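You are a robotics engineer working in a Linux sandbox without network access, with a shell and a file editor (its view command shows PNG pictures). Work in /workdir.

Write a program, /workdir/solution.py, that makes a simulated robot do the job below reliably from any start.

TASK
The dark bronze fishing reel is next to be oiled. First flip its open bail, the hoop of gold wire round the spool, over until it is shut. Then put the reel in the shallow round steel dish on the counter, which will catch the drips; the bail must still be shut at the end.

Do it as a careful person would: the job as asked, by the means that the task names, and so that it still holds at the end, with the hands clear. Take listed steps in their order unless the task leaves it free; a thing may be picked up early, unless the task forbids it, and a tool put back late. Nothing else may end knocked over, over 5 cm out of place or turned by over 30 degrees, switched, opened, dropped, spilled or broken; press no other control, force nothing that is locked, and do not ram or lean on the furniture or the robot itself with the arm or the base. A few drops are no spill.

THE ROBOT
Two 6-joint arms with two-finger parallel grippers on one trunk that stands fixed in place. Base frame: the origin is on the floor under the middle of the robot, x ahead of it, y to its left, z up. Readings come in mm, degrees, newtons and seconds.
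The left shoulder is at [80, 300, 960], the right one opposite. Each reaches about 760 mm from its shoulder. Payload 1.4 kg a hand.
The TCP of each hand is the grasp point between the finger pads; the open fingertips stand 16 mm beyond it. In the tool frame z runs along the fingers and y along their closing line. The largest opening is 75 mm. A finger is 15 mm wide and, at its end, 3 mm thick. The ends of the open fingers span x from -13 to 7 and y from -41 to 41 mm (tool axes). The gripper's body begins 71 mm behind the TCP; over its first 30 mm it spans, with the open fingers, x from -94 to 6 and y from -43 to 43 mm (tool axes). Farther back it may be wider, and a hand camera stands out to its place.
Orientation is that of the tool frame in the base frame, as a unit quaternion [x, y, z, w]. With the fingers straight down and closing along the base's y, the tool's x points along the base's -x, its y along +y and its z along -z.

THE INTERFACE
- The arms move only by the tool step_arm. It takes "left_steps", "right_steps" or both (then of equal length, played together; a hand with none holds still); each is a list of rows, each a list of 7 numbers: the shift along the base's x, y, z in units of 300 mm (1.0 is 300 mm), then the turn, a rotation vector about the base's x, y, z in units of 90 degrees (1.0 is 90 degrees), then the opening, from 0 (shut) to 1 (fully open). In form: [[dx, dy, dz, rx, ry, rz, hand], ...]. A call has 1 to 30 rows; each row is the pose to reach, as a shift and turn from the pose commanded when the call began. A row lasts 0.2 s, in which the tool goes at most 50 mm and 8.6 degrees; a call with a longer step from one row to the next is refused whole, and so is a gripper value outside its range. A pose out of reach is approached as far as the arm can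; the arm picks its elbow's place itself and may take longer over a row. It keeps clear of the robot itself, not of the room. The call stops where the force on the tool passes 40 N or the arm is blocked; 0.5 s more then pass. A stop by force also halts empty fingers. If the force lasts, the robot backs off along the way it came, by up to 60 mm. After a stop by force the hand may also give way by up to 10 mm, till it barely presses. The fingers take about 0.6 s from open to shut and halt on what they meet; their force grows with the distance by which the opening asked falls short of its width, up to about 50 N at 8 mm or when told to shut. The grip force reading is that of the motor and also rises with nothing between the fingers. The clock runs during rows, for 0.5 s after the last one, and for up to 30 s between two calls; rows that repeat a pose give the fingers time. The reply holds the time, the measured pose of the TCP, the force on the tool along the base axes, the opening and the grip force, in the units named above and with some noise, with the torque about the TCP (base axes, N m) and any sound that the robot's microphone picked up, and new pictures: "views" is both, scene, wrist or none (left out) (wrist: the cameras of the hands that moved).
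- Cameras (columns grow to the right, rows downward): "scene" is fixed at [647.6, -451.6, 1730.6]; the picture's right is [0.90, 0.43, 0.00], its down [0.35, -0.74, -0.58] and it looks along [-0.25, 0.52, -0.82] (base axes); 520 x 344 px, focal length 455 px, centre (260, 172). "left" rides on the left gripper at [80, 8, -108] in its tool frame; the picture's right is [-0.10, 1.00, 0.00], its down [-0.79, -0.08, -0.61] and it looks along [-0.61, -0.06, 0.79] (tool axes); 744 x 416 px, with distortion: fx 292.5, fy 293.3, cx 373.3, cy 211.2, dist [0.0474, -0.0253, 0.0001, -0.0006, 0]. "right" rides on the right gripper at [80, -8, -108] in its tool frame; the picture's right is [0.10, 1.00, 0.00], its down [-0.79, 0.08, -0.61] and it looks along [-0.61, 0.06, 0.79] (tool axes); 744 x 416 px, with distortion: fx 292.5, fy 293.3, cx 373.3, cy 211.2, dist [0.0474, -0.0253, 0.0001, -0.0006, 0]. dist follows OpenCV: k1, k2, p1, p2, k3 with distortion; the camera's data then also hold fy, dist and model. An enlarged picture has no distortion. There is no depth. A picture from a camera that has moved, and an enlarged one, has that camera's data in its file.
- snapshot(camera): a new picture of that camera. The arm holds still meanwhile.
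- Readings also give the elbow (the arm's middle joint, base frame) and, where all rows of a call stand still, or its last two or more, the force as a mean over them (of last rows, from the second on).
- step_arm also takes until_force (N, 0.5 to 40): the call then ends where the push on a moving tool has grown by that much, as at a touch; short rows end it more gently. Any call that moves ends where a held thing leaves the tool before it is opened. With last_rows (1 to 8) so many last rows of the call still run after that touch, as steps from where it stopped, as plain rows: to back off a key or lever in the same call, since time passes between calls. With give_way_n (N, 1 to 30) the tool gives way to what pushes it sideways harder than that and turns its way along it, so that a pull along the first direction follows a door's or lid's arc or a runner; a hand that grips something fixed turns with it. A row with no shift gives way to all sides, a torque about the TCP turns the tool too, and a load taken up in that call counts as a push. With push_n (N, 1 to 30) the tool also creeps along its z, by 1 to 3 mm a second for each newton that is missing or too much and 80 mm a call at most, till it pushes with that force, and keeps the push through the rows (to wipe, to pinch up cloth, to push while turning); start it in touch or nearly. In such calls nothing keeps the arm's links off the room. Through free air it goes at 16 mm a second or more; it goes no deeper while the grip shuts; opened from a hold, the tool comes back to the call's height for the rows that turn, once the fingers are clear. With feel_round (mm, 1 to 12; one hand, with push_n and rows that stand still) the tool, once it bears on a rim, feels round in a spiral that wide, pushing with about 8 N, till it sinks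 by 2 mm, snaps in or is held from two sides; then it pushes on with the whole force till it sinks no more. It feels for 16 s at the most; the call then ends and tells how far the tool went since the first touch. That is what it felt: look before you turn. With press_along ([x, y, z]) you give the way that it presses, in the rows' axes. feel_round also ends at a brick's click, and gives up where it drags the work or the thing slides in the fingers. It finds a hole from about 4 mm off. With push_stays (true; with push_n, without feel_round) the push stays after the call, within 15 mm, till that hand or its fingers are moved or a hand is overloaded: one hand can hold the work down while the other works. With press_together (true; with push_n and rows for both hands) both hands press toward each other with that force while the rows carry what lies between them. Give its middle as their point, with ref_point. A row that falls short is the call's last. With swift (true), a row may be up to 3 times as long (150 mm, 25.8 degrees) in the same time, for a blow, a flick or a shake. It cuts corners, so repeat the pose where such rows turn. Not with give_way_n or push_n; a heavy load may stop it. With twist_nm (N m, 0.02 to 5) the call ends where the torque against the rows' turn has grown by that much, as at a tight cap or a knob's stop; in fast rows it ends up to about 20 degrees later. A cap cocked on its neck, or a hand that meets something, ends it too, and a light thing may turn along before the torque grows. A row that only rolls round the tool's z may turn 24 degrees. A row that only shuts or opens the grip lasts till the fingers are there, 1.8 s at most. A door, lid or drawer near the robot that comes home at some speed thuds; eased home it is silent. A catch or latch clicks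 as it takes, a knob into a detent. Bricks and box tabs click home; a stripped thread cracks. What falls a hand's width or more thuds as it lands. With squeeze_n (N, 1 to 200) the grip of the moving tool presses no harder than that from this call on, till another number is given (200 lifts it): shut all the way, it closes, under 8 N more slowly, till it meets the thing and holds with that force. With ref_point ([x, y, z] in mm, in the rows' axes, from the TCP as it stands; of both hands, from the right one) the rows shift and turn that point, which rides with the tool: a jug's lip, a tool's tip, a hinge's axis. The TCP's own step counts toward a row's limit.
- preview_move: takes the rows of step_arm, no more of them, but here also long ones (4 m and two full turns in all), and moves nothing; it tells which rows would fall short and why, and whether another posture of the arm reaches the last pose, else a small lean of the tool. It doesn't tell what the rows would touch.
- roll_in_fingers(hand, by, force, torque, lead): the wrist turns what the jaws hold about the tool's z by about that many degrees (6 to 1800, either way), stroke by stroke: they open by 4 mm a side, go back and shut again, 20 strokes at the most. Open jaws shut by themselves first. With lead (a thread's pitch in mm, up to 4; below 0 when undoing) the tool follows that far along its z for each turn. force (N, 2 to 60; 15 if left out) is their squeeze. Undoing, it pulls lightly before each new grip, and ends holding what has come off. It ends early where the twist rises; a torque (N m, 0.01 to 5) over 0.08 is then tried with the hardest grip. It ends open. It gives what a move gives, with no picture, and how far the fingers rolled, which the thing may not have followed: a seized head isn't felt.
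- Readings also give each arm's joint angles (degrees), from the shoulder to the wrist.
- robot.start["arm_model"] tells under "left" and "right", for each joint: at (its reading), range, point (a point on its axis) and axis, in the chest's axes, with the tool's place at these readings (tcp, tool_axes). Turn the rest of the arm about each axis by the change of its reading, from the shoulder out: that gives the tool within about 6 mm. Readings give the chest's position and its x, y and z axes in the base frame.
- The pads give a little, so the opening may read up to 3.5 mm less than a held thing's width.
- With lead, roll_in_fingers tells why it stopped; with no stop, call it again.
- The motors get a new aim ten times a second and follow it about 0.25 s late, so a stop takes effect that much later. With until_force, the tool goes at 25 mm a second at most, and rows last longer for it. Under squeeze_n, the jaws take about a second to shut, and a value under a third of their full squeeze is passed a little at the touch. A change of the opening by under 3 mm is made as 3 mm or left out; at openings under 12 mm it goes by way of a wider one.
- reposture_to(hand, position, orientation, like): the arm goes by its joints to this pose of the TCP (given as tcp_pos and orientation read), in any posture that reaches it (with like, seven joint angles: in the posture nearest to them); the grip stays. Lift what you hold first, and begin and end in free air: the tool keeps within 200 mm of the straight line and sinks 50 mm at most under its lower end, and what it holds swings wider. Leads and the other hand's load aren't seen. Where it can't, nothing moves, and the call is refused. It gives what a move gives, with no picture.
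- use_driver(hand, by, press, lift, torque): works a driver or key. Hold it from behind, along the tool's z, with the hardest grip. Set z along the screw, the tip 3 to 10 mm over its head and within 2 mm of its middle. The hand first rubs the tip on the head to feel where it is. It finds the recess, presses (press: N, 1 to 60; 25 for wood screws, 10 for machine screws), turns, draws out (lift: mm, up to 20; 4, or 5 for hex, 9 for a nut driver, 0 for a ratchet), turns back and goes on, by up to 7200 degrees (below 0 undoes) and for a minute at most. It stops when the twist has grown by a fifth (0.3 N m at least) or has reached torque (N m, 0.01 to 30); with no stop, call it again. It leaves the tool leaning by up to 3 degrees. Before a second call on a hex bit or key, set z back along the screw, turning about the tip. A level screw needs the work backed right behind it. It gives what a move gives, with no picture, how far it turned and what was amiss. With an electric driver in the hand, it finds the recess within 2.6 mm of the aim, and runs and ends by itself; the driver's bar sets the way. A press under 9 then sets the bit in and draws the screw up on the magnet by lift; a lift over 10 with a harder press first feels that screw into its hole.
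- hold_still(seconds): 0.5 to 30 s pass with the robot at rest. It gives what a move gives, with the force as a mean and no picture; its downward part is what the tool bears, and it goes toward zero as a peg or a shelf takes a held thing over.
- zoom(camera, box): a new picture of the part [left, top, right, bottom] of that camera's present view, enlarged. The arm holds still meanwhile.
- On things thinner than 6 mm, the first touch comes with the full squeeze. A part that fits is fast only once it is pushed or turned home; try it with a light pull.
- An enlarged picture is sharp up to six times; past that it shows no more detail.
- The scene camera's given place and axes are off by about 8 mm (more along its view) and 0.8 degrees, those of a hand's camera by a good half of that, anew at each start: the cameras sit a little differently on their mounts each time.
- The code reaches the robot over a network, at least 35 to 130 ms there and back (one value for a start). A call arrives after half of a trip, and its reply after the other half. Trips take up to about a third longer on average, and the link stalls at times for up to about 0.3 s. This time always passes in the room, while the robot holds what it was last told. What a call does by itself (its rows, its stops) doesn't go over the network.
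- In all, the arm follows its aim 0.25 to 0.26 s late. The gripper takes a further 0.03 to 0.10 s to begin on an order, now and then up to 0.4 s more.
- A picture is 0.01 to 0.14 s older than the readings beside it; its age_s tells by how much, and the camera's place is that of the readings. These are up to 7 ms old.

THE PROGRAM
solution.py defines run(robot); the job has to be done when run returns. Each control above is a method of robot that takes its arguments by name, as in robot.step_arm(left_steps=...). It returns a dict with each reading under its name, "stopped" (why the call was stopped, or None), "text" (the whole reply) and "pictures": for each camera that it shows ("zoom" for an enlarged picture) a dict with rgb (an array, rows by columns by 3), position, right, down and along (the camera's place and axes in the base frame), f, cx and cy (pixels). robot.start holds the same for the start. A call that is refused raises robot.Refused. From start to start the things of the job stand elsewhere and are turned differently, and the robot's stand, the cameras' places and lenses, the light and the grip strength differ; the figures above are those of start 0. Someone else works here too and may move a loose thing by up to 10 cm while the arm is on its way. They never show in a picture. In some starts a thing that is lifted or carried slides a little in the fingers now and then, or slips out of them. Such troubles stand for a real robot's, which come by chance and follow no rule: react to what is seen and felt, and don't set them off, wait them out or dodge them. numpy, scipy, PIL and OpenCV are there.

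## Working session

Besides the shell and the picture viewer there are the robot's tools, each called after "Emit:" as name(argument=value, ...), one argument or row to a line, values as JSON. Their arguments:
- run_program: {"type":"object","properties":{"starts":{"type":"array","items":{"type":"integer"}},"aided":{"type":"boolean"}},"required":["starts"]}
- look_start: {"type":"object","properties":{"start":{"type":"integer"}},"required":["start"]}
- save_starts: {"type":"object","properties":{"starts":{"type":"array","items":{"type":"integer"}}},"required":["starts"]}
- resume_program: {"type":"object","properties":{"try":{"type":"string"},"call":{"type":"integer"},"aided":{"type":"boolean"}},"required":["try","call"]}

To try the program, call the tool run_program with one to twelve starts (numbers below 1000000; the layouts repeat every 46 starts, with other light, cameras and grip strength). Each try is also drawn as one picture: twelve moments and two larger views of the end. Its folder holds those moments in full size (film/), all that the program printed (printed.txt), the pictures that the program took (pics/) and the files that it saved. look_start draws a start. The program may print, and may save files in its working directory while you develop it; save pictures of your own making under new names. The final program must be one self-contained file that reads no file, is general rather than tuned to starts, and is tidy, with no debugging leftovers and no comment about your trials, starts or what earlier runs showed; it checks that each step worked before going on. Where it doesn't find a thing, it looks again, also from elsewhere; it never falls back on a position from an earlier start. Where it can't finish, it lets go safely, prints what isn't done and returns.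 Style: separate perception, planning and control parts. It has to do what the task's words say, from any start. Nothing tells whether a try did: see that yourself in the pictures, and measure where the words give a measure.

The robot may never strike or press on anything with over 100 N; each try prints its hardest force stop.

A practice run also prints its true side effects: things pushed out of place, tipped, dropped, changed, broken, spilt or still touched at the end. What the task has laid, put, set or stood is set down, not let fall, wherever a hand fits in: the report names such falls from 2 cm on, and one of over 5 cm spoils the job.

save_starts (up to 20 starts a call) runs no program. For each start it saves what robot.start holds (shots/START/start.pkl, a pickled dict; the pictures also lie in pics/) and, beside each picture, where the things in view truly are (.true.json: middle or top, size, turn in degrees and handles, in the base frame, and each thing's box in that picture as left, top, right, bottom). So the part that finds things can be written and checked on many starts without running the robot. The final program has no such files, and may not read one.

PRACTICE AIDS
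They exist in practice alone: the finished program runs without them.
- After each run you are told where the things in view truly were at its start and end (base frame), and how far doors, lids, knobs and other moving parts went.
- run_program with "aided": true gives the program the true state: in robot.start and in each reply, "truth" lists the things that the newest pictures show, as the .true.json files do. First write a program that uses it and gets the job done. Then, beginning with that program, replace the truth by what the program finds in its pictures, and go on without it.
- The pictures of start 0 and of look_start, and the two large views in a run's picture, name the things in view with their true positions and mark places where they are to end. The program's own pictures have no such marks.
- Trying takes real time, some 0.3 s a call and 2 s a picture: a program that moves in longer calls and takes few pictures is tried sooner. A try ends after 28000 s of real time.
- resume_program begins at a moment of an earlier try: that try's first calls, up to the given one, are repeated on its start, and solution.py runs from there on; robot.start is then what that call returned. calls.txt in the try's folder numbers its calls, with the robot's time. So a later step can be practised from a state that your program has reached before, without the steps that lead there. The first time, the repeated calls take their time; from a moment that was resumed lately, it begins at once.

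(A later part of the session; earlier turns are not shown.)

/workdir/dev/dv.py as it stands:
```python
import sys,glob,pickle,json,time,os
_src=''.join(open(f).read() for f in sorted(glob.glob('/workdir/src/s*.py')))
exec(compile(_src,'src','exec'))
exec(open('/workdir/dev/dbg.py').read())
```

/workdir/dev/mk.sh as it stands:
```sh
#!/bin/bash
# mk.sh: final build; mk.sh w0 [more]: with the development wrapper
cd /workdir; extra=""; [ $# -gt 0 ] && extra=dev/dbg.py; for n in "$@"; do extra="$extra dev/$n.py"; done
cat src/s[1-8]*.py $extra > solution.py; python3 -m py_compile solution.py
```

```bash
cd /workdir; cat dev/t15.py; grep -h "^SEATED" dev/src_0*/s2_shapes.py; ls runs | cut -c1-3 | uniq -c | tr '\n' ' '; grep -l "SEATED" runs/*/solution.py | while read f; do echo $(echo $f | cut -c6-8) $(grep "^SEATED" $f); done | uniq
```

```text
exec(open('/workdir/dev/sim.py').read())
A=raised(RESTING,-900)
W=apply(A,PP)
for n in ('body','crank','foot','grip','stem'):
    i=np.flatnonzero(NN==n);i=i[W[i,2].argmin()];print(n,W[i])
print('com',apply(A,REEL_MASS_CENTRE),'mid',apply(A,[39.3,3.5,0]), 'seated dish centre', apply(A@inverse(SEATED),[0,0,0]))
L=[(x,y) for y in (-5,5,14,24,34,44) for x in (-35,-25,-15,-7,3,13)]
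T=drop(np.array([shift([-x,-y,0])@RESTING for x,y in L]))
Q,sup=sim(T,mu=float(sys.argv[1]))
for l,t,q,s in zip(L,T,Q,sup):
    F=shift(q[:3,3]*[1,1,0])@turn('z',heading(q[:3,2]));W=apply(q,PP)
    print(l,'->',apply(inverse(F),[0,0,0])[:2].round(),difference(raised(RESTING,-900),inverse(F)@q)[[0,1,5]].round(),'fall %.0f'%(t[2,3]-q[2,3]),' '.join('%s%d'%(k,v) for k,v in sorted(s.items())),'| foot %.1f grip %.1f'%(W[NN=='foot',2].min(),W[NN=='grip',2].min()),'mid %.0f z%.0f com %.0f'%(norm(apply(q,[39.3,3.5,0])[:2]),apply(q,[39.3,3.5,0])[2],norm(apply(q,REEL_MASS_CENTRE)[:2])))
SEATED = shift([7, -14, 4]) @ displaced(RESTING, np.array([-2.5, 2.5, 0, 0, 0, -COUNTER]))
SEATED = shift([7, -14, 4]) @ displaced(RESTING, np.array([-2.5, 2.5, 0, 0, 0, -COUNTER]))
SEATED = shift([7, -14, 4]) @ displaced(RESTING, np.array([-2.5, 2.5, 0, 0, 0, -COUNTER]))
SEATED = shift([7, -14, 4]) @ displaced(RESTING, np.array([-2.5, 2.5, 0, 0, 0, -COUNTER]))
SEATED = shift([7, -14, 4]) @ displaced(RESTING, np.array([-2.5, 2.5, 0, 0, 0, -COUNTER]))
SEATED = shift([7, -14, 4]) @ displaced(RESTING, np.array([-2.5, 2.5, 0, 0, 0, -COUNTER]))
      1 002       4 005       1 006       1 007       1 008       2 009       1 010       2 011       2 012       1 013       1 014       1 015       1 016       1 017       2 018       1 019       4 020      12 021      12 022       1 023      10 024      12 025      12 026       6 027      12 028      12 029      12 030      10 031      12 032 018 SEATED = shift([7, -14, 4]) @ displaced(RESTING, np.array([-2.5, 2.5, 0, 0, 0, -COUNTER]))
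019 SEATED = shift([7, -14, 4]) @ displaced(RESTING, np.array([-2.5, 2.5, 0, 0, 0, -COUNTER]))
020 SEATED = shift([7, -14, 4]) @ displaced(RESTING, np.array([-2.5, 2.5, 0, 0, 0, -COUNTER]))
021 SEATED = shift([7, -14, 4]) @ displaced(RESTING, np.array([-2.5, 2.5, 0, 0, 0, -COUNTER]))
022 SEATED = shift([7, -14, 4]) @ displaced(RESTING, np.array([-2.5, 2.5, 0, 0, 0, -COUNTER]))
023 SEATED = shift([7, -14, 4]) @ displaced(RESTING, np.array([-2.5, 2.5, 0, 0, 0, -COUNTER]))
024 SEATED = shift([7, -14, 4]) @ displaced(RESTING, np.array([-2.5, 2.5, 0, 0, 0, -COUNTER]))
025 SEATED = shift([7, -14, 4]) @ displaced(RESTING, np.array([-2.5, 2.5, 0, 0, 0, -COUNTER]))
026 SEATED = shift([7, -14, 4]) @ displaced(RESTING, np.array([-2.5, 2.5, 0, 0, 0, -COUNTER]))
027 SEATED = shift([7, -14, 4]) @ displaced(RESTING, np.array([-2.5, 2.5, 0, 0, 0, -COUNTER]))
028 SEATED = shift([7, -14, 4]) @ displaced(RESTING, np.array([-2.5, 2.5, 0, 0, 0, -COUNTER]))
029 SEATED = shift([7, -14, 4]) @ displaced(RESTING, np.array([-2.5, 2.5, 0, 0, 0, -COUNTER]))
030 SEATED = shift([7, -14, 4]) @ displaced(RESTING, np.array([-2.5, 2.5, 0, 0, 0, -COUNTER]))
031 SEATED = shift([7, -14, 4]) @ displaced(RESTING, np.array([-2.5, 2.5, 0, 0, 0, -COUNTER]))
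032 SEATED = shift([7, -14, 4]) @ displaced(RESTING, np.array([-2.5, 2.5, 0, 0, 0, -COUNTER]))
```

```bash
cd /workdir; python3 - <<'E'
from PIL import Image
import glob
ims=[]
for s in range(319,331):
    f=sorted(glob.glob(f'runs/032_start{s}/pics/*_zoom.png'))
    ims.append(Image.open(f[-1]).resize((520,344)))
o=Image.new('RGB',(3*520,4*344))
for i,im in enumerate(ims): o.paste(im,((i%3)*520,(i//3)*344))
o.save('viz/ends.png')
E
```

```text
(no output)
```

View /workdir/viz/ends.png

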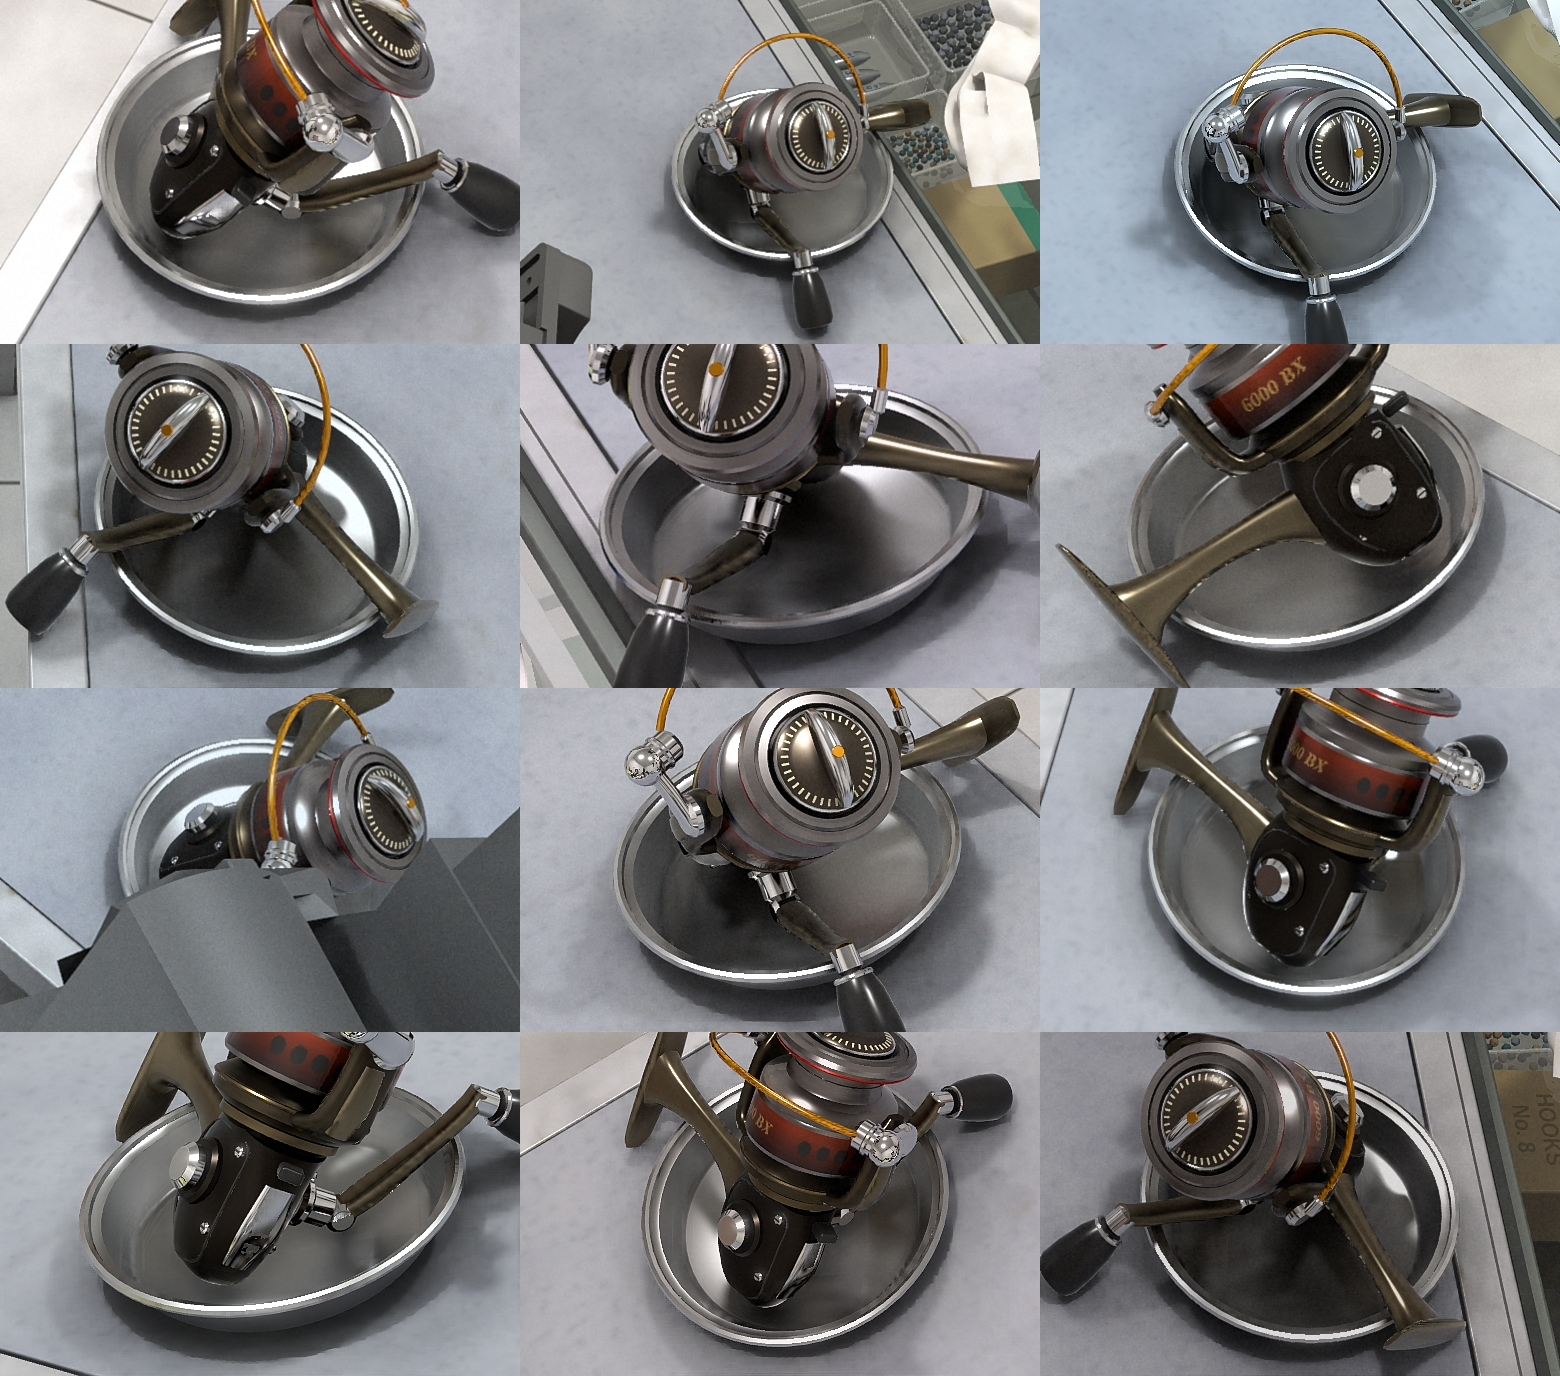

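```bash
cd /workdir; cat dev/sim.py; time OMP_NUM_THREADS=1 python3 dev/t15.py 0.5
```

```text
exec(open('/workdir/dev/dv.py').read())
m=reel_mesh(0,0);idx=np.unique(np.round(m.points/3),axis=0,return_index=True)[1];PP=m.points[idx];NN=m.names[idx].copy().astype('U8');NN[(NN=='crank')&(PP[:,1]<-66)]='grip'
k_=20;im=np.zeros((60*k_,140*k_),np.uint8);prof=np.array([(0,0),(47,0),(55.5,19),(60,19.8),(61,21.4),(59.8,23),(56.5,22),(54.7,20.5),(47.8,5.5),(0,5.5)])
cv2.fillPoly(im,[np.round((prof+[0,10])*k_).astype(np.int32)],1);im[:10*k_]=1
SD=(ndimage.distance_transform_edt(im)-ndimage.distance_transform_edt(1-im))/k_;GZ,GR=np.gradient(ndimage.gaussian_filter(SD,6))
def sim(T0,com=REEL_MASS_CENTRE,mu=.6,secs=1.5):
    # T0: reel poses in dish frame; mm, unit mass
    P=PP-com;R=T0[:,:3,:3].copy();c=apply(T0,com);n=len(R);v=np.zeros((n,3));w=np.zeros((n,3));dt=3e-4;I=35.**2
    def contacts(R,c,ii,jj):
        a=np.einsum('nij,nj->ni',R[ii],P[jj]);p=a+c[ii];r=norm(p[:,:2])
        u=np.clip((r*k_).astype(int),0,140*k_-1);z=np.clip(((p[:,2]+10)*k_).astype(int),0,60*k_-1);return a,p,r,u,z,SD[z,u]
    for it in range(int(secs/dt)):
        if it%16==0:
            ii,jj=np.indices((n,len(P))).reshape(2,-1);d=contacts(R,c,ii,jj)[-1];ii,jj=ii[d>-2],jj[d>-2];stick=np.zeros((n,len(P),3)) if it==0 else stick
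        a,p,r,u,z,d=contacts(R,c,ii,jj);t=d>0;stick[ii[~t],jj[~t]]=0;i,j,a,p,r,u,z,d=ii[t],jj[t],a[t],p[t],r[t],u[t],z[t],d[t]
        nn=-unit(np.c_[GR[z,u][:,None]*p[:,:2]/r[:,None],GZ[z,u]]);vel=v[i]+np.cross(w[i],a);vn=(vel*nn).sum(1)
        fn=np.maximum(0,2e4*d-80*vn);s=stick[i,j]-(vel-vn[:,None]*nn)*dt*2e4;s-=nn*(s*nn).sum(1)[:,None];s*=np.minimum(1,mu*fn/(norm(s)+1e-9))[:,None];stick[i,j]=s
        f=fn[:,None]*nn+s;F=np.zeros((n,3));M=np.zeros((n,3));np.add.at(F,i,f);np.add.at(M,i,np.cross(a,f))
        v+=dt*(F+[0,0,-9810]-60*v);w+=dt*(M/I-45*w);c=c+dt*v;R=Rotation.from_rotvec(w*dt).as_matrix()@R
    sup=[{} for _ in range(n)]
    for a_,b_,r_,z_,f_ in zip(i,j,r,p[:,2],f[:,2]):
        key={'foot':'_','grip':'g'}.get(NN[b_],'?') if z_<1 else {'body':'B','crank':'C','stem':'S','foot':'F','grip':'K','rotor':'R','bail':'L','wire':'W','spool':'P','switch':'X'}[NN[b_]]+('' if z_<6.5 else "'" if z_<19.5 else '^')
        sup[a_][key]=sup[a_].get(key,0)+f_/98.1
    return pose(R,c-R@com),sup
def drop(T):
    H=lambda r:np.interp(r,[0,47.8,54.7,56.5,59.8,61,61.5],[5.5,5.5,20.5,22,23,21.4,0])
    W=apply(T,PP);return shift(np.outer((H(norm(W[...,:2]))-W[...,2]).max(1),[0,0,1]))@T
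body [-34.1   4.2   0.6]
crank [ 2.9 -1.9  1.1]
foot [-13.4  92.1   0.5]
grip [ 81.  -23.9   1.4]
stem [-20.4  24.   17.6]
com [ 0.7  2.6 47.3] mid [ 4.1 39.1 53.6] seated dish centre [-4.3 16.7 -3.6]
(-35, -5) -> [-30.  -6.] [-6. -6.  9.] fall 4 B39 C^45 _9 | foot -0.0 grip 22.3 mid 59 z59 com 33
(-25, -5) -> [-24.  -6.] [-4. -2.  6.] fall 2 B51 C^48 _10 | foot -0.0 grip 12.5 mid 55 z57 com 27
(-15, -5) -> [-17.  -7.] [-3.  2.  4.] fall 1 C91 _9 | foot 0.0 grip 3.7 mid 51 z55 com 20
(-7, -5) -> [-12.  -8.] [-4.  5.  4.] fall 1 C92 _10 | foot -0.0 grip 0.0 mid 50 z55 com 16
(3, -5) -> [-0. -8.] [-3.  3.  4.] fall 1 C92 | foot 0.0 grip 3.0 mid 47 z55 com 10
(13, -5) -> [ 3. -6.] [-3.  2.  4.] fall 14 B'5 C81 K^9 | foot 0.0 grip 4.4 mid 45 z55 com 8
(-35, 5) -> [-28.   4.] [-6. -8.  9.] fall 4 B50 C^53 _9 | foot -0.0 grip 25.1 mid 51 z60 com 30
(-25, 5) -> [-23.   3.] [-4. -3.  7.] fall 3 B39 C^45 | foot -0.0 grip 13.8 mid 46 z58 com 24
(-15, 5) -> [-16.   3.] [-3.  1.  4.] fall 1 B31 C41 C^18 _11 | foot -0.0 grip 5.0 mid 42 z56 com 17
(-7, 5) -> [-12.   2.] [-4.  5.  4.] fall 1 C92 _10 | foot -0.0 grip 0.0 mid 40 z55 com 12
(3, 5) -> [-2.  1.] [-4.  5.  4.] fall 1 C92 _10 | foot -0.0 grip 0.0 mid 38 z55 com 2
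(13, 5) -> [ 6. -4.] [-9.  8. 12.] fall 6 B^43 K^39 _9 | foot -0.0 grip 8.6 mid 41 z59 com 8
(-35, 14) -> [-25.  13.] [-7. -9. 10.] fall 5 B41 C^45 _9 | foot -0.0 grip 28.5 mid 44 z61 com 30
(-25, 14) -> [-21.  12.] [-5. -4.  8.] fall 3 B51 C^46 _10 | foot -0.0 grip 17.1 mid 39 z58 com 25
(-15, 14) -> [-14.  12.] [-3.  0.  5.] fall 1 B40 C^45 | foot -0.0 grip 8.0 mid 34 z56 com 18
(-7, 14) -> [-9. 11.] [-3.  4.  4.] fall 1 C81 C^7 | foot 0.0 grip 2.1 mid 31 z55 com 13
(3, 14) -> [-1. 10.] [-4.  5.  4.] fall 5 C92 _9 g11 | foot -0.0 grip -0.0 mid 29 z55 com 8
(13, 14) -> [3. 8.] [-8. 11.  9.] fall 11 B^39 K^5 _21 g29 | foot -0.1 grip -0.1 mid 30 z56 com 8
(-35, 24) -> [-21.  22.] [ -8. -11.  11.] fall 6 B40 C'7 C^34 _9 | foot -0.0 grip 33.8 mid 36 z61 com 32
(-25, 24) -> [-17.  22.] [-6. -6.  9.] fall 4 B41 C^51 | foot -0.0 grip 22.6 mid 31 z59 com 28
(-15, 24) -> [-11.  22.] [-4. -2.  7.] fall 2 B40 C^39 _9 | foot -0.0 grip 13.3 mid 25 z58 com 24
(-7, 24) -> [-6. 22.] [-3.  1.  5.] fall 1 B52 C^48 _11 | foot -0.0 grip 6.9 mid 21 z56 com 21
(3, 24) -> [-3. 19.] [-5.  8.  7.] fall 9 B^48 S^20 g31 | foot 0.5 grip -0.1 mid 21 z56 com 18
(13, 24) -> [ 4. 15.] [-8. 13. 10.] fall 10 B^41 S^20 g29 | foot 1.5 grip -0.1 mid 22 z57 com 15
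(-35, 34) -> [-11.  30.] [-10. -16.  13.] fall 6 B51 C^42 _11 | foot -0.0 grip 43.9 mid 28 z63 com 33
(-25, 34) -> [-12.  29.] [ -7. -10.  11.] fall 12 B50 C^47 _10 | foot -0.0 grip 30.3 mid 25 z61 com 31
(-15, 34) -> [-14.  33.] [ 6. -7.  8.] fall 14 B50 C^45 F^4 | foot 16.7 grip 18.7 mid 14 z66 com 34
(-7, 34) -> [-7. 26.] [-3. -2.  6.] fall 16 B40 C^43 S^7 | foot 1.8 grip 12.4 mid 19 z58 com 25
(3, 34) -> [-6. 33.] [ 2. 10. 12.] fall 10 B^45 F^14 g40 | foot 19.2 grip -0.2 mid 10 z67 com 31
(13, 34) -> [ 3. 34.] [ 1. 11. 14.] fall 8 B^49 F^8 g41 | foot 18.7 grip -0.2 mid 5 z67 com 32
(-35, 44) -> [-18.  44.] [-8. -5. 20.] fall 2 B^16 C^72 F'5 F^6 | foot 7.9 grip 33.9 mid 31 z69 com 48
(-25, 44) -> [-15.  41.] [-4. -5. 18.] fall 2 B'13 C^73 F'12 | foot 11.3 grip 29.3 mid 24 z69 com 43
(-15, 44) -> [-13.  40.] [-5.  2. 16.] fall 3 B^11 C^79 F'15 | foot 8.6 grip 17.3 mid 21 z66 com 41
(-7, 44) -> [-9. 40.] [-5.  6. 16.] fall 5 B^12 C^73 F'15 | foot 10.2 grip 11.0 mid 16 z66 com 40
(3, 44) -> [-5. 43.] [-1.  9. 15.] fall 7 B^19 C^66 F^10 | foot 16.7 grip 4.4 mid 10 z67 com 41
(13, 44) -> [ 2. 45.] [ 1. 11. 14.] fall 7 B^29 C^66 F^7 | foot 21.0 grip 0.4 mid 6 z68 com 43
real	0m20.951s
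user	0m19.749s
sys	0m0.498s
```

```bash
cd /workdir; time OMP_NUM_THREADS=1 timeout 560 python3 dev/p3.py "range(0,46,2)" "range(1)" m; dev/mk.sh w0
```

```text
OK  22: 728,94,-37 r0  Tl(-164,15 s7.5)>667,197,-61 Sl(-97,25 s6.2)>672,5,-125 Fr(-27,5) Lr(-64,18 s8.3)
23 of 23 steps 2.347826086956522 setbacks 0
real	3m53.200s
user	6m43.956s
sys	0m12.902s
```

Emit:
run_program(
  starts=[331,332,333,334,335,336,337,338,339,340,341,342],
)

```text
start 331: the program ran to its end; ended at 156 s after 72 calls; force stops 0; side effects: none; picture: runs/033_start331/film.png
truly, at the start (base frame, mm): bronze reel bail middle [617.0, 224.0, 986.0], turned to 118.0 degrees (shut 0.0, open 118.0); bronze reel middle [566.0, 173.0, 949.0], turned -91.0 degrees; parts dish middle [566.0, -157.0, 911.0], turned 161.0 degrees; bronze reel drag knob middle [593.0, 219.0, 1002.0], turned -91.0 degrees; bronze reel spool middle [598.0, 201.0, 980.0], turned -91.0 degrees; bronze reel grip middle [605.0, 263.0, 917.0], turned to 1.6 degrees (shut 0.0, open 360.0); bronze reel rotor middle [603.0, 185.0, 960.0], turned to -2.8 degrees (shut 0.0, open 360.0); bronze reel crank middle [604.0, 208.0, 917.0], turned to -0.5 degrees (shut 0.0, open 360.0)
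truly, at the end (base frame, mm): bronze reel bail middle [587.0, -145.0, 1004.0], turned to -0.0 degrees (shut 0.0, open 118.0); bronze reel middle [537.0, -157.0, 951.0], turned -100.0 degrees; parts dish middle [566.0, -157.0, 911.0], turned 161.0 degrees; bronze reel drag knob middle [567.0, -112.0, 1003.0], turned -100.0 degrees; bronze reel spool middle [571.0, -132.0, 982.0], turned -100.0 degrees
truly, parts that move: bronze reel bail turns from 0 (shut) to 118 (open) degrees: 118 at the start, -0 to 118 on the way, -0 at the end; bronze reel grip turns from 0 (shut) to 360 (open) degrees: 1.6 at the start, 1.6 to 11 on the way, 11 at the end; bronze reel rotor turns from 0 (shut) to 360 (open) degrees: -2.8 at the start, -3.5 to 2.7 on the way, 2.7 at the end; bronze reel crank turns from 0 (shut) to 360 (open) degrees: -0.5 at the start, -0.7 to 0.5 on the way, 0.5 at the end; small silver reel rotor turns from 0 (shut) to 360 (open) degrees: -0 at the start, -0 to -0 on the way, -0 at the end; small silver reel crank turns from 0 (shut) to 360 (open) degrees: -0 at the start, -0 to -0 on the way, -0 at the end; small silver reel grip turns from 0 (shut) to 360 (open) degrees: 0 at the start, 0 to 0 on the way, 0 at the end; medium silver reel rotor turns from 0 (shut) to 360 (open) degrees: -0 at the start, -0 to -0 on the way, -0 at the end
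Done: the bail is shut and the reel lies in the dish.
Fl(28,5) Ll(61,37) calls 72 t 154 cpu 57 fails 0

start 332: the program ran to its end; ended at 155 s after 74 calls; force stops 0; side effects: none; picture: runs/033_start332/film.png
truly, at the start (base frame, mm): bronze reel bail middle [592.0, 269.0, 986.0], turned to 118.0 degrees (shut 0.0, open 118.0); bronze reel middle [532.0, 227.0, 949.0], turned -101.0 degrees; parts dish middle [627.0, -161.0, 911.0], turned 78.0 degrees; bronze reel crank middle [577.0, 256.0, 917.0], turned to -0.5 degrees (shut 0.0, open 360.0); bronze reel grip middle [586.0, 310.0, 917.0], turned to 1.7 degrees (shut 0.0, open 360.0); bronze reel rotor middle [571.0, 233.0, 960.0], turned to -2.8 degrees (shut 0.0, open 360.0); bronze reel spool middle [569.0, 249.0, 980.0], turned -101.0 degrees; bronze reel drag knob middle [568.0, 268.0, 1002.0], turned -101.0 degrees
truly, at the end (base frame, mm): bronze reel bail middle [642.0, -142.0, 1003.0], turned to -0.0 degrees (shut 0.0, open 118.0); bronze reel middle [593.0, -165.0, 951.0], turned -90.0 degrees; parts dish middle [627.0, -161.0, 911.0], turned 78.0 degrees
truly, parts that move: bronze reel bail turns from 0 (shut) to 118 (open) degrees: 118 at the start, -0 to 118 on the way, -0 at the end; bronze reel crank turns from 0 (shut) to 360 (open) degrees: -0.5 at the start, -0.7 to -0.5 on the way, -0.7 at the end; bronze reel grip turns from 0 (shut) to 360 (open) degrees: 1.7 at the start, 1.7 to 4.1 on the way, 1.9 at the end; bronze reel rotor turns from 0 (shut) to 360 (open) degrees: -2.8 at the start, -3.5 to -2.8 on the way, -3.5 at the end; small silver reel rotor turns from 0 (shut) to 360 (open) degrees: -0 at the start, -0 to -0 on the way, -0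 at the end; small silver reel crank turns from 0 (shut) to 360 (open) degrees: -0 at the start, -0 to -0 on the way, -0 at the end; small silver reel grip turns from 0 (shut) to 360 (open) degrees: 0 at the start, 0 to 0 on the way, 0 at the end; small silver reel bail turns from 0 (shut) to 118 (open) degrees: -0 at the start, -0 to -0 on the way, -0 at the end
Done: the bail is shut and the reel lies in the dish.
Fl(40,15) Ll(67,21) calls 74 t 153 cpu 52 fails 0

start 333: the program ran to its end; ended at 156 s after 73 calls; force stops 0; side effects: none; picture: runs/033_start333/film.png
truly, at the start (base frame, mm): bronze reel bail middle [526.0, 68.0, 987.0], turned to 118.0 degrees (shut 0.0, open 118.0); bronze reel middle [496.0, 2.0, 949.0], turned -69.0 degrees; parts dish middle [453.0, -157.0, 911.0], turned 43.0 degrees; bronze reel grip middle [500.0, 100.0, 917.0], turned to 1.9 degrees (shut 0.0, open 360.0); bronze reel drag knob middle [505.0, 55.0, 1002.0], turned -69.0 degrees; bronze reel spool middle [517.0, 40.0, 980.0], turned -69.0 degrees; bronze reel crank middle [520.0, 49.0, 917.0], turned to -0.3 degrees (shut 0.0, open 360.0); bronze reel rotor middle [526.0, 27.0, 960.0], turned to -1.7 degrees (shut 0.0, open 360.0)
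truly, at the end (base frame, mm): bronze reel bail middle [470.0, -135.0, 1003.0], turned to -0.0 degrees (shut 0.0, open 118.0); bronze reel middle [426.0, -167.0, 951.0], turned -79.0 degrees; parts dish middle [453.0, -157.0, 911.0], turned 43.0 degrees; bronze reel drag knob middle [438.0, -114.0, 1003.0], turned -79.0 degrees; bronze reel spool middle [449.0, -131.0, 982.0], turned -79.0 degrees; bronze reel rotor middle [459.0, -145.0, 963.0], turned to -3.4 degrees (shut 0.0, open 360.0); bronze reel anti-reverse switch middle [491.0, -153.0, 950.0], turned to -22.0 degrees (shut -22.0, open 22.0); bronze reel crank middle [457.0, -124.0, 920.0], turned to -0.7 degrees (shut 0.0, open 360.0)
truly, parts that move: bronze reel bail turns from 0 (shut) to 118 (open) degrees: 118 at the start, -0 to 118 on the way, -0 at the end; bronze reel grip turns from 0 (shut) to 360 (open) degrees: 1.9 at the start, 1.9 to 5.2 on the way, 5.2 at the end; bronze reel crank turns from 0 (shut) to 360 (open) degrees: -0.3 at the start, -0.7 to -0.3 on the way, -0.7 at the end; bronze reel rotor turns from 0 (shut) to 360 (open) degrees: -1.7 at the start, -3.5 to -1.7 on the way, -3.4 at the end; small silver reel rotor turns from 0 (shut) to 360 (open) degrees: -0 at the start, -0 to -0 on the way, -0 at the end; small silver reel bail turns from 0 (shut) to 118 (open) degrees: -0 at the start, -0 to -0 on the way, -0 at the end; small silver reel crank turns from 0 (shut) to 360 (open) degrees: -0 at the start, -0 to -0 on the way, -0 at the end; small silver reel grip turns from 0 (shut) to 360 (open) degrees: 0 at the start, 0 to 0 on the way, 0 at the end
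Done: the bail is shut and the reel lies in the dish.
Fl(-2,13) Ll(23,49) calls 73 t 154 cpu 64 fails 0

start 334: the program ran to its end; ended at 234 s after 110 calls; force stops 0; side effects: none; picture: runs/033_start334/film.png
truly, at the start (base frame, mm): bronze reel bail middle [653.0, 120.0, 987.0], turned to 118.0 degrees (shut 0.0, open 118.0); bronze reel middle [590.0, 157.0, 949.0], turned -166.0 degrees; parts dish middle [517.0, -227.0, 911.0], turned -140.0 degrees; bronze reel rotor middle [612.0, 124.0, 960.0], turned to -1.8 degrees (shut 0.0, open 360.0); bronze reel spool middle [626.0, 132.0, 980.0], turned -166.0 degrees; bronze reel drag knob middle [642.0, 142.0, 1002.0], turned -166.0 degrees; bronze reel anti-reverse switch middle [604.0, 93.0, 944.0], turned to -22.0 degrees (shut -22.0, open 22.0); bronze reel crank middle [634.0, 128.0, 917.0], turned to -0.3 degrees (shut 0.0, open 360.0); bronze reel grip middle [687.0, 142.0, 917.0], turned to 1.9 degrees (shut 0.0, open 360.0)
truly, at the end (base frame, mm): bronze reel bail middle [531.0, -202.0, 1003.0], turned to -0.0 degrees (shut 0.0, open 118.0); bronze reel middle [488.0, -235.0, 951.0], turned -79.0 degrees; parts dish middle [517.0, -227.0, 911.0], turned -140.0 degrees; bronze reel drag knob middle [499.0, -182.0, 1003.0], turned -79.0 degrees; bronze reel spool middle [510.0, -198.0, 982.0], turned -79.0 degrees; bronze reel rotor middle [520.0, -213.0, 963.0], turned to -3.5 degrees (shut 0.0, open 360.0); bronze reel anti-reverse switch middle [552.0, -221.0, 950.0], turned to -22.0 degrees (shut -22.0, open 22.0); bronze reel crank middle [518.0, -191.0, 920.0], turned to -0.7 degrees (shut 0.0, open 360.0)
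truly, parts that move: bronze reel bail turns from 0 (shut) to 118 (open) degrees: 118 at the start, -0 to 118 on the way, -0 at the end; bronze reel rotor turns from 0 (shut) to 360 (open) degrees: -1.8 at the start, -3.5 to -1.8 on the way, -3.5 at the end; bronze reel anti-reverse switch turns from -22 (shut) to 22 (open) degrees: -22 at the start, -22 to -22 on the way, -22 at the end; bronze reel crank turns from 0 (shut) to 360 (open) degrees: -0.3 at the start, -0.7 to -0.3 on the way, -0.7 at the end; bronze reel grip turns from 0 (shut) to 360 (open) degrees: 1.9 at the start, 1.9 to 9 on the way, 5.6 at the end; medium silver reel rotor turns from 0 (shut) to 360 (open) degrees: -0 at the start, -0 to -0 on the way, -0 at the end; medium silver reel bail turns from 0 (shut) to 118 (open) degrees: -0 at the start, -0 to -0 on the way, -0 at the end; small silver reel rotor turns from 0 (shut) to 360 (open) degrees: -0 at the start, -0 to -0 on the way, -0 at the end
Done: the bail is shut and the reel lies in the dish.
Tr(147,17) Fl(-2,13) Lr(61,37) calls 110 t 233 cpu 89 fails 0

start 335: the program ran to its end; ended at 219 s after 104 calls; force stops 0; side effects: none; picture: runs/033_start335/film.png
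truly, at the start (base frame, mm): bronze reel bail middle [701.0, 211.0, 987.0], turned to 118.0 degrees (shut 0.0, open 118.0); bronze reel middle [636.0, 242.0, 949.0], turned -161.0 degrees; parts dish middle [529.0, -146.0, 911.0], turned 64.0 degrees; bronze reel rotor middle [660.0, 211.0, 960.0], turned to -1.8 degrees (shut 0.0, open 360.0); bronze reel crank middle [682.0, 217.0, 917.0], turned to -0.3 degrees (shut 0.0, open 360.0); bronze reel spool middle [673.0, 220.0, 980.0], turned -161.0 degrees; bronze reel drag knob middle [688.0, 231.0, 1002.0], turned -161.0 degrees; bronze reel grip middle [734.0, 236.0, 917.0], turned to 1.9 degrees (shut 0.0, open 360.0)
truly, at the end (base frame, mm): bronze reel bail middle [559.0, -141.0, 1004.0], turned to -0.0 degrees (shut 0.0, open 118.0); bronze reel middle [506.0, -137.0, 950.0], turned -121.0 degrees; parts dish middle [530.0, -147.0, 911.0], turned 64.0 degrees
truly, parts that move: bronze reel bail turns from 0 (shut) to 118 (open) degrees: 118 at the start, -0 to 118 on the way, -0 at the end; bronze reel rotor turns from 0 (shut) to 360 (open) degrees: -1.8 at the start, -3.5 to 0.1 on the way, -2.6 at the end; bronze reel crank turns from 0 (shut) to 360 (open) degrees: -0.3 at the start, -0.7 to 0 on the way, -0.5 at the end; bronze reel grip turns from 0 (shut) to 360 (open) degrees: 1.9 at the start, 0.8 to 12 on the way, 11.5 at the end; bronze reel anti-reverse switch turns from -22 (shut) to 22 (open) degrees: -22 at the start, -22 to -22 on the way, -22 at the end; small silver reel rotor turns from 0 (shut) to 360 (open) degrees: -0 at the start, -0 to -0 on the way, -0 at the end; small silver reel bail turns from 0 (shut) to 118 (open) degrees: -0 at the start, -0 to -0 on the way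, -0 at the end; small silver reel crank turns from 0 (shut) to 360 (open) degrees: -0 at the start, -0 to -0 on the way, -0 at the end
Done: the bail is shut and the reel lies in the dish.
Tl(147,17) Fl(49,6) Ll(55,31) calls 104 t 218 cpu 81 fails 0

start 336: the program ran to its end; ended at 168 s after 86 calls; force stops 0; side effects: none; picture: runs/033_start336/film.png
truly, at the start (base frame, mm): bronze reel bail middle [519.0, 61.0, 986.0], turned to 118.0 degrees (shut 0.0, open 118.0); bronze reel middle [587.0, 34.0, 949.0], turned 22.0 degrees; parts dish middle [435.0, -59.0, 911.0], turned 159.0 degrees; bronze reel grip middle [488.0, 34.0, 917.0], turned to 1.7 degrees (shut 0.0, open 360.0); bronze reel drag knob middle [533.0, 42.0, 1002.0], turned 22.0 degrees; bronze reel spool middle [548.0, 53.0, 980.0], turned 22.0 degrees; bronze reel rotor middle [560.0, 64.0, 960.0], turned to -2.7 degrees (shut 0.0, open 360.0); bronze reel crank middle [539.0, 56.0, 917.0], turned to -0.5 degrees (shut 0.0, open 360.0)
truly, at the end (base frame, mm): bronze reel bail middle [409.0, -48.0, 1004.0], turned to -0.0 degrees (shut 0.0, open 118.0); bronze reel middle [445.0, -85.0, 951.0], turned 20.0 degrees; parts dish middle [436.0, -60.0, 911.0], turned 159.0 degrees; bronze reel drag knob middle [391.0, -82.0, 1003.0], turned 20.0 degrees; bronze reel spool middle [406.0, -69.0, 982.0], turned 20.0 degrees; bronze reel grip middle [347.0, -83.0, 917.0], turned to 4.0 degrees (shut 0.0, open 360.0); bronze reel rotor middle [419.0, -57.0, 963.0], turned to 1.3 degrees (shut 0.0, open 360.0)
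truly, parts that move: bronze reel bail turns from 0 (shut) to 118 (open) degrees: 118 at the start, -0 to 118 on the way, -0 at the end; bronze reel grip turns from 0 (shut) to 360 (open) degrees: 1.7 at the start, 1.7 to 4 on the way, 4 at the end; bronze reel rotor turns from 0 (shut) to 360 (open) degrees: -2.7 at the start, -3.5 to 1.3 on the way, 1.3 at the end; bronze reel crank turns from 0 (shut) to 360 (open) degrees: -0.5 at the start, -0.7 to 0.3 on the way, 0.3 at the end; small silver reel rotor turns from 0 (shut) to 360 (open) degrees: -0 at the start, -0 to -0 on the way, -0 at the end; bronze reel anti-reverse switch turns from -22 (shut) to 22 (open) degrees: -22 at the start, -22 to -22 on the way, -22 at the end; large silver reel bail turns from 0 (shut) to 118 (open) degrees: -0 at the start, -0 to -0 on the way, -0 at the end; medium silver reel rotor turns from 0 (shut) to 360 (open) degrees: -0 at the start, -0 to -0 on the way, -0 at the end
Done: the bail is shut and the reel lies in the dish.
Fr(9,18) Ll(-64,40) calls 86 t 165 cpu 65 fails 3

start 337: the program ran to its end; ended at 150 s after 71 calls; force stops 0; side effects: none; picture: runs/033_start337/film.png
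truly, at the start (base frame, mm): bronze reel bail middle [539.0, 79.0, 986.0], turned to 118.0 degrees (shut 0.0, open 118.0); bronze reel middle [594.0, 126.0, 949.0], turned 84.0 degrees; parts dish middle [518.0, -113.0, 911.0], turned 25.0 degrees; bronze reel rotor middle [556.0, 116.0, 960.0], turned to -2.8 degrees (shut 0.0, open 360.0); bronze reel crank middle [553.0, 93.0, 917.0], turned to -0.5 degrees (shut 0.0, open 360.0); bronze reel spool middle [559.0, 100.0, 980.0], turned 84.0 degrees; bronze reel drag knob middle [563.0, 82.0, 1002.0], turned 84.0 degrees; bronze reel grip middle [548.0, 39.0, 917.0], turned to 1.8 degrees (shut 0.0, open 360.0)
truly, at the end (base frame, mm): bronze reel bail middle [492.0, -128.0, 1004.0], turned to -0.0 degrees (shut 0.0, open 118.0); bronze reel middle [543.0, -114.0, 951.0], turned 80.0 degrees; parts dish middle [518.0, -113.0, 911.0], turned 25.0 degrees; bronze reel drag knob middle [513.0, -159.0, 1003.0], turned 80.0 degrees; bronze reel spool middle [509.0, -140.0, 982.0], turned 80.0 degrees; bronze reel grip middle [493.0, -198.0, 917.0], turned to 5.7 degrees (shut 0.0, open 360.0); bronze reel rotor middle [505.0, -123.0, 963.0], turned to -1.1 degrees (shut 0.0, open 360.0)
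truly, parts that move: bronze reel bail turns from 0 (shut) to 118 (open) degrees: 118 at the start, -0 to 118 on the way, -0 at the end; bronze reel rotor turns from 0 (shut) to 360 (open) degrees: -2.8 at the start, -3.3 to -1.1 on the way, -1.1 at the end; bronze reel crank turns from 0 (shut) to 360 (open) degrees: -0.5 at the start, -0.6 to -0.2 on the way, -0.2 at the end; bronze reel grip turns from 0 (shut) to 360 (open) degrees: 1.8 at the start, 1.8 to 5.7 on the way, 5.7 at the end; large silver reel bail turns from 0 (shut) to 118 (open) degrees: -0 at the start, -0 to -0 on the way, -0 at the end; medium silver reel rotor turns from 0 (shut) to 360 (open) degrees: -0 at the start, -0 to -0 on the way, -0 at the end; medium silver reel bail turns from 0 (shut) to 118 (open) degrees: -0 at the start, -0 to -0 on the way, -0 at the end; bronze reel anti-reverse switch turns from -22 (shut) to 22 (open) degrees: -22 at the start, -22 to -22 on the way, -22 at the end
Done: the bail is shut and the reel lies in the dish.
Fr(-40,11) Lr(-78,30) calls 71 t 148 cpu 55 fails 1

start 338: the program ran to its end; ended at 241 s after 109 calls; force stops 0; side effects: none; picture: runs/033_start338/film.png
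truly, at the start (base frame, mm): bronze reel bail middle [651.0, -13.0, 986.0], turned to 118.0 degrees (shut 0.0, open 118.0); bronze reel middle [618.0, 53.0, 949.0], turned 161.0 degrees; parts dish middle [557.0, -179.0, 911.0], turned 105.0 degrees; bronze reel rotor middle [618.0, 13.0, 960.0], turned to -2.8 degrees (shut 0.0, open 360.0); bronze reel anti-reverse switch middle [595.0, -9.0, 944.0], turned to -22.0 degrees (shut -22.0, open 22.0); bronze reel spool middle [635.0, 12.0, 980.0], turned 161.0 degrees
truly, at the end (base frame, mm): bronze reel bail middle [579.0, -162.0, 1003.0], turned to -0.0 degrees (shut 0.0, open 118.0); bronze reel middle [530.0, -184.0, 951.0], turned -91.0 degrees; parts dish middle [557.0, -179.0, 911.0], turned 105.0 degrees; bronze reel drag knob middle [552.0, -135.0, 1003.0], turned -91.0 degrees; bronze reel spool middle [559.0, -153.0, 982.0], turned -91.0 degrees; bronze reel rotor middle [566.0, -170.0, 963.0], turned to -3.3 degrees (shut 0.0, open 360.0)
truly, parts that move: bronze reel bail turns from 0 (shut) to 118 (open) degrees: 118 at the start, -0 to 118 on the way, -0 at the end; bronze reel rotor turns from 0 (shut) to 360 (open) degrees: -2.8 at the start, -3.6 to -2.8 on the way, -3.3 at the end; bronze reel anti-reverse switch turns from -22 (shut) to 22 (open) degrees: -22 at the start, -22 to -22 on the way, -22 at the end; small silver reel rotor turns from 0 (shut) to 360 (open) degrees: -0 at the start, -0 to -0 on the way, -0 at the end; small silver reel crank turns from 0 (shut) to 360 (open) degrees: -0 at the start, -0 to -0 on the way, -0 at the end; bronze reel crank turns from 0 (shut) to 360 (open) degrees: -0.5 at the start, -0.7 to -0.5 on the way, -0.6 at the end; small silver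 reel grip turns from 0 (shut) to 360 (open) degrees: 0 at the start, 0 to 0 on the way, 0 at the end; bronze reel grip turns from 0 (shut) to 360 (open) degrees: 1.7 at the start, 1.7 to 6 on the way, 6 at the end
Done: the bail is shut and the reel lies in the dish.
Tl(132,15) Fl(49,6) Ll(67,21) calls 109 t 240 cpu 88 fails 0

start 339: the program ran to its end; ended at 161 s after 71 calls; force stops 0; side effects: none; picture: runs/033_start339/film.png
truly, at the start (base frame, mm): bronze reel bail middle [580.0, 78.0, 987.0], turned to 118.0 degrees (shut 0.0, open 118.0); bronze reel middle [511.0, 56.0, 949.0], turned -118.0 degrees; parts dish middle [527.0, -231.0, 911.0], turned 171.0 degrees; bronze reel drag knob middle [556.0, 84.0, 1002.0], turned -118.0 degrees; bronze reel spool middle [553.0, 66.0, 980.0], turned -118.0 degrees; bronze reel rotor middle [549.0, 50.0, 960.0], turned to -1.8 degrees (shut 0.0, open 360.0); bronze reel anti-reverse switch middle [568.0, 23.0, 944.0], turned to -22.0 degrees (shut -22.0, open 22.0)
truly, at the end (base frame, mm): bronze reel bail middle [546.0, -215.0, 1003.0], turned to -0.0 degrees (shut 0.0, open 118.0); bronze reel middle [493.0, -229.0, 951.0], turned -100.0 degrees; parts dish middle [526.0, -230.0, 911.0], turned 171.0 degrees; bronze reel drag knob middle [524.0, -184.0, 1003.0], turned -100.0 degrees; bronze reel spool middle [528.0, -203.0, 982.0], turned -100.0 degrees; bronze reel rotor middle [531.0, -220.0, 963.0], turned to -3.5 degrees (shut 0.0, open 360.0); bronze reel anti-reverse switch middle [558.0, -239.0, 950.0], turned to -22.0 degrees (shut -22.0, open 22.0)
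truly, parts that move: bronze reel bail turns from 0 (shut) to 118 (open) degrees: 118 at the start, -0 to 118 on the way, -0 at the end; bronze reel rotor turns from 0 (shut) to 360 (open) degrees: -1.8 at the start, -3.5 to -1.8 on the way, -3.5 at the end; bronze reel anti-reverse switch turns from -22 (shut) to 22 (open) degrees: -22 at the start, -22 to -22 on the way, -22 at the end; small silver reel rotor turns from 0 (shut) to 360 (open) degrees: -0 at the start, -0 to -0 on the way, -0 at the end; small silver reel crank turns from 0 (shut) to 360 (open) degrees: -0 at the start, -0 to -0 on the way, -0 at the end; small silver reel grip turns from 0 (shut) to 360 (open) degrees: 0 at the start, 0 to 0 on the way, 0 at the end; bronze reel crank turns from 0 (shut) to 360 (open) degrees: -0.3 at the start, -0.7 to -0.3 on the way, -0.7 at the end; bronze reel grip turns from 0 (shut) to 360 (open) degrees: 1.9 at the start, 1.9 to 2 on the way, 1.9 at the end
Done: the bail is shut and the reel lies in the dish.
Fl(40,15) Ll(67,21) calls 71 t 159 cpu 62 fails 1

start 340: the program ran to its end; ended at 157 s after 76 calls; force stops 0; side effects: none; picture: runs/033_start340/film.png
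truly, at the start (base frame, mm): bronze reel bail middle [564.0, 73.0, 986.0], turned to 118.0 degrees (shut 0.0, open 118.0); bronze reel middle [496.0, 100.0, 949.0], turned -157.0 degrees; parts dish middle [477.0, -157.0, 911.0], turned 84.0 degrees; bronze reel rotor middle [522.0, 71.0, 960.0], turned to -2.7 degrees (shut 0.0, open 360.0); bronze reel crank middle [544.0, 78.0, 917.0], turned to -0.5 degrees (shut 0.0, open 360.0); bronze reel spool middle [535.0, 81.0, 980.0], turned -157.0 degrees; bronze reel drag knob middle [549.0, 93.0, 1002.0], turned -157.0 degrees; bronze reel grip middle [594.0, 100.0, 917.0], turned to 1.6 degrees (shut 0.0, open 360.0)
truly, at the end (base frame, mm): bronze reel bail middle [498.0, -168.0, 1004.0], turned to -0.0 degrees (shut 0.0, open 118.0); bronze reel middle [460.0, -131.0, 951.0], turned -159.0 degrees; parts dish middle [477.0, -157.0, 911.0], turned 84.0 degrees; bronze reel rotor middle [487.0, -159.0, 963.0], turned to -0.1 degrees (shut 0.0, open 360.0); bronze reel spool middle [499.0, -147.0, 982.0], turned -159.0 degrees; bronze reel drag knob middle [514.0, -134.0, 1003.0], turned -159.0 degrees
truly, parts that move: bronze reel bail turns from 0 (shut) to 118 (open) degrees: 118 at the start, -0 to 118 on the way, -0 at the end; bronze reel rotor turns from 0 (shut) to 360 (open) degrees: -2.7 at the start, -3.5 to -0.1 on the way, -0.1 at the end; bronze reel crank turns from 0 (shut) to 360 (open) degrees: -0.5 at the start, -0.7 to -0 on the way, -0 at the end; bronze reel grip turns from 0 (shut) to 360 (open) degrees: 1.6 at the start, 1.6 to 4.8 on the way, 4.2 at the end; medium silver reel rotor turns from 0 (shut) to 360 (open) degrees: -0 at the start, -0 to -0 on the way, -0 at the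 end; large silver reel bail turns from 0 (shut) to 118 (open) degrees: -0 at the start, -0 to -0 on the way, -0 at the end; bronze reel anti-reverse switch turns from -22 (shut) to 22 (open) degrees: -22 at the start, -22 to -22 on the way, -22 at the end; medium silver reel crank turns from 0 (shut) to 360 (open) degrees: -0 at the start, -0 to -0 on the way, -0 at the end
Done: the bail is shut and the reel lies in the dish.
Fl(62,27) Ll(67,21) calls 76 t 155 cpu 52 fails 0

start 341: the program ran to its end; ended at 168 s after 77 calls; force stops 0; side effects: none; picture: runs/033_start341/film.png
truly, at the start (base frame, mm): bronze reel bail middle [566.0, 140.0, 987.0], turned to 118.0 degrees (shut 0.0, open 118.0); bronze reel middle [497.0, 165.0, 949.0], turned -156.0 degrees; parts dish middle [565.0, -41.0, 911.0], turned -41.0 degrees; bronze reel spool middle [537.0, 147.0, 980.0], turned -156.0 degrees; bronze reel rotor middle [524.0, 137.0, 960.0], turned to -2.0 degrees (shut 0.0, open 360.0); bronze reel drag knob middle [551.0, 159.0, 1002.0], turned -156.0 degrees; bronze reel crank middle [546.0, 145.0, 917.0], turned to -0.4 degrees (shut 0.0, open 360.0); bronze reel grip middle [596.0, 167.0, 917.0], turned to 1.8 degrees (shut 0.0, open 360.0)
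truly, at the end (base frame, mm): bronze reel bail middle [590.0, -49.0, 1004.0], turned to -0.0 degrees (shut 0.0, open 118.0); bronze reel middle [546.0, -19.0, 951.0], turned -150.0 degrees; parts dish middle [565.0, -41.0, 911.0], turned -41.0 degrees
truly, parts that move: bronze reel bail turns from 0 (shut) to 118 (open) degrees: 118 at the start, -0 to 118 on the way, -0 at the end; bronze reel rotor turns from 0 (shut) to 360 (open) degrees: -2 at the start, -2.4 to -1.4 on the way, -1.7 at the end; bronze reel crank turns from 0 (shut) to 360 (open) degrees: -0.4 at the start, -0.5 to -0.3 on the way, -0.3 at the end; bronze reel grip turns from 0 (shut) to 360 (open) degrees: 1.8 at the start, 1.8 to 10.4 on the way, 8.7 at the end; small silver reel rotor turns from 0 (shut) to 360 (open) degrees: -0 at the start, -0 to -0 on the way, -0 at the end; small silver reel bail turns from 0 (shut) to 118 (open) degrees: -0 at the start, -0 to -0 on the way, -0 at the end; small silver reel grip turns from 0 (shut) to 360 (open) degrees: 0 at the start, 0 to 0 on the way, 0 at the end; small silver reel crank turns from 0 (shut) to 360 (open) degrees: -0 at the start, -0 to -0 on the way, -0 at the end
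Done: the bail is shut and the reel lies in the dish.
Fl(67,27) Ll(67,21) calls 77 t 166 cpu 66 fails 0

start 342: the program ran to its end; ended at 159 s after 71 calls; force stops 0; side effects: none; picture: runs/033_start342/film.png
truly, at the start (base frame, mm): bronze reel bail middle [626.0, 129.0, 987.0], turned to 118.0 degrees (shut 0.0, open 118.0); bronze reel middle [690.0, 164.0, 949.0], turned 73.0 degrees; parts dish middle [581.0, -216.0, 911.0], turned -61.0 degrees; bronze reel crank middle [643.0, 140.0, 917.0], turned to -0.3 degrees (shut 0.0, open 360.0); bronze reel rotor middle [650.0, 162.0, 960.0], turned to -1.7 degrees (shut 0.0, open 360.0); bronze reel spool middle [650.0, 146.0, 980.0], turned 73.0 degrees; bronze reel grip middle [627.0, 88.0, 917.0], turned to 1.9 degrees (shut 0.0, open 360.0); bronze reel drag knob middle [650.0, 127.0, 1002.0], turned 73.0 degrees
truly, at the end (base frame, mm): bronze reel bail middle [557.0, -191.0, 1004.0], turned to -0.0 degrees (shut 0.0, open 118.0); bronze reel middle [580.0, -240.0, 951.0], turned 1.0 degrees; parts dish middle [580.0, -215.0, 911.0], turned -61.0 degrees; bronze reel drag knob middle [530.0, -219.0, 1004.0], turned 1.0 degrees; bronze reel spool middle [548.0, -211.0, 982.0], turned 1.0 degrees; bronze reel grip middle [487.0, -206.0, 918.0], turned to 11.0 degrees (shut 0.0, open 360.0)
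truly, parts that move: bronze reel bail turns from 0 (shut) to 118 (open) degrees: 118 at the start, -0 to 118 on the way, -0 at the end; bronze reel crank turns from 0 (shut) to 360 (open) degrees: -0.3 at the start, -0.6 to -0.3 on the way, -0.5 at the end; bronze reel rotor turns from 0 (shut) to 360 (open) degrees: -1.7 at the start, -3.3 to -1.7 on the way, -2.6 at the end; bronze reel grip turns from 0 (shut) to 360 (open) degrees: 1.9 at the start, 1.9 to 11 on the way, 11 at the end; small silver reel rotor turns from 0 (shut) to 360 (open) degrees: -0 at the start, -0 to -0 on the way, -0 at the end; small silver reel bail turns from 0 (shut) to 118 (open) degrees: -0 at the start, -0 to -0 on the way, -0 at the end; bronze reel anti-reverse switch turns from -22 (shut) to 22 (open) degrees: -22 at the start, -22 to -22 on the way, -22 at the end; small silver reel crank turns from 0 (shut) to 360 (open) degrees: -0 at the start, -0 to -0 on the way, -0 at the end
Done: the bail is shut and the reel lies in the dish.
Fl(-72,12) Ll(-64,18) calls 71 t 158 cpu 56 fails 0
```

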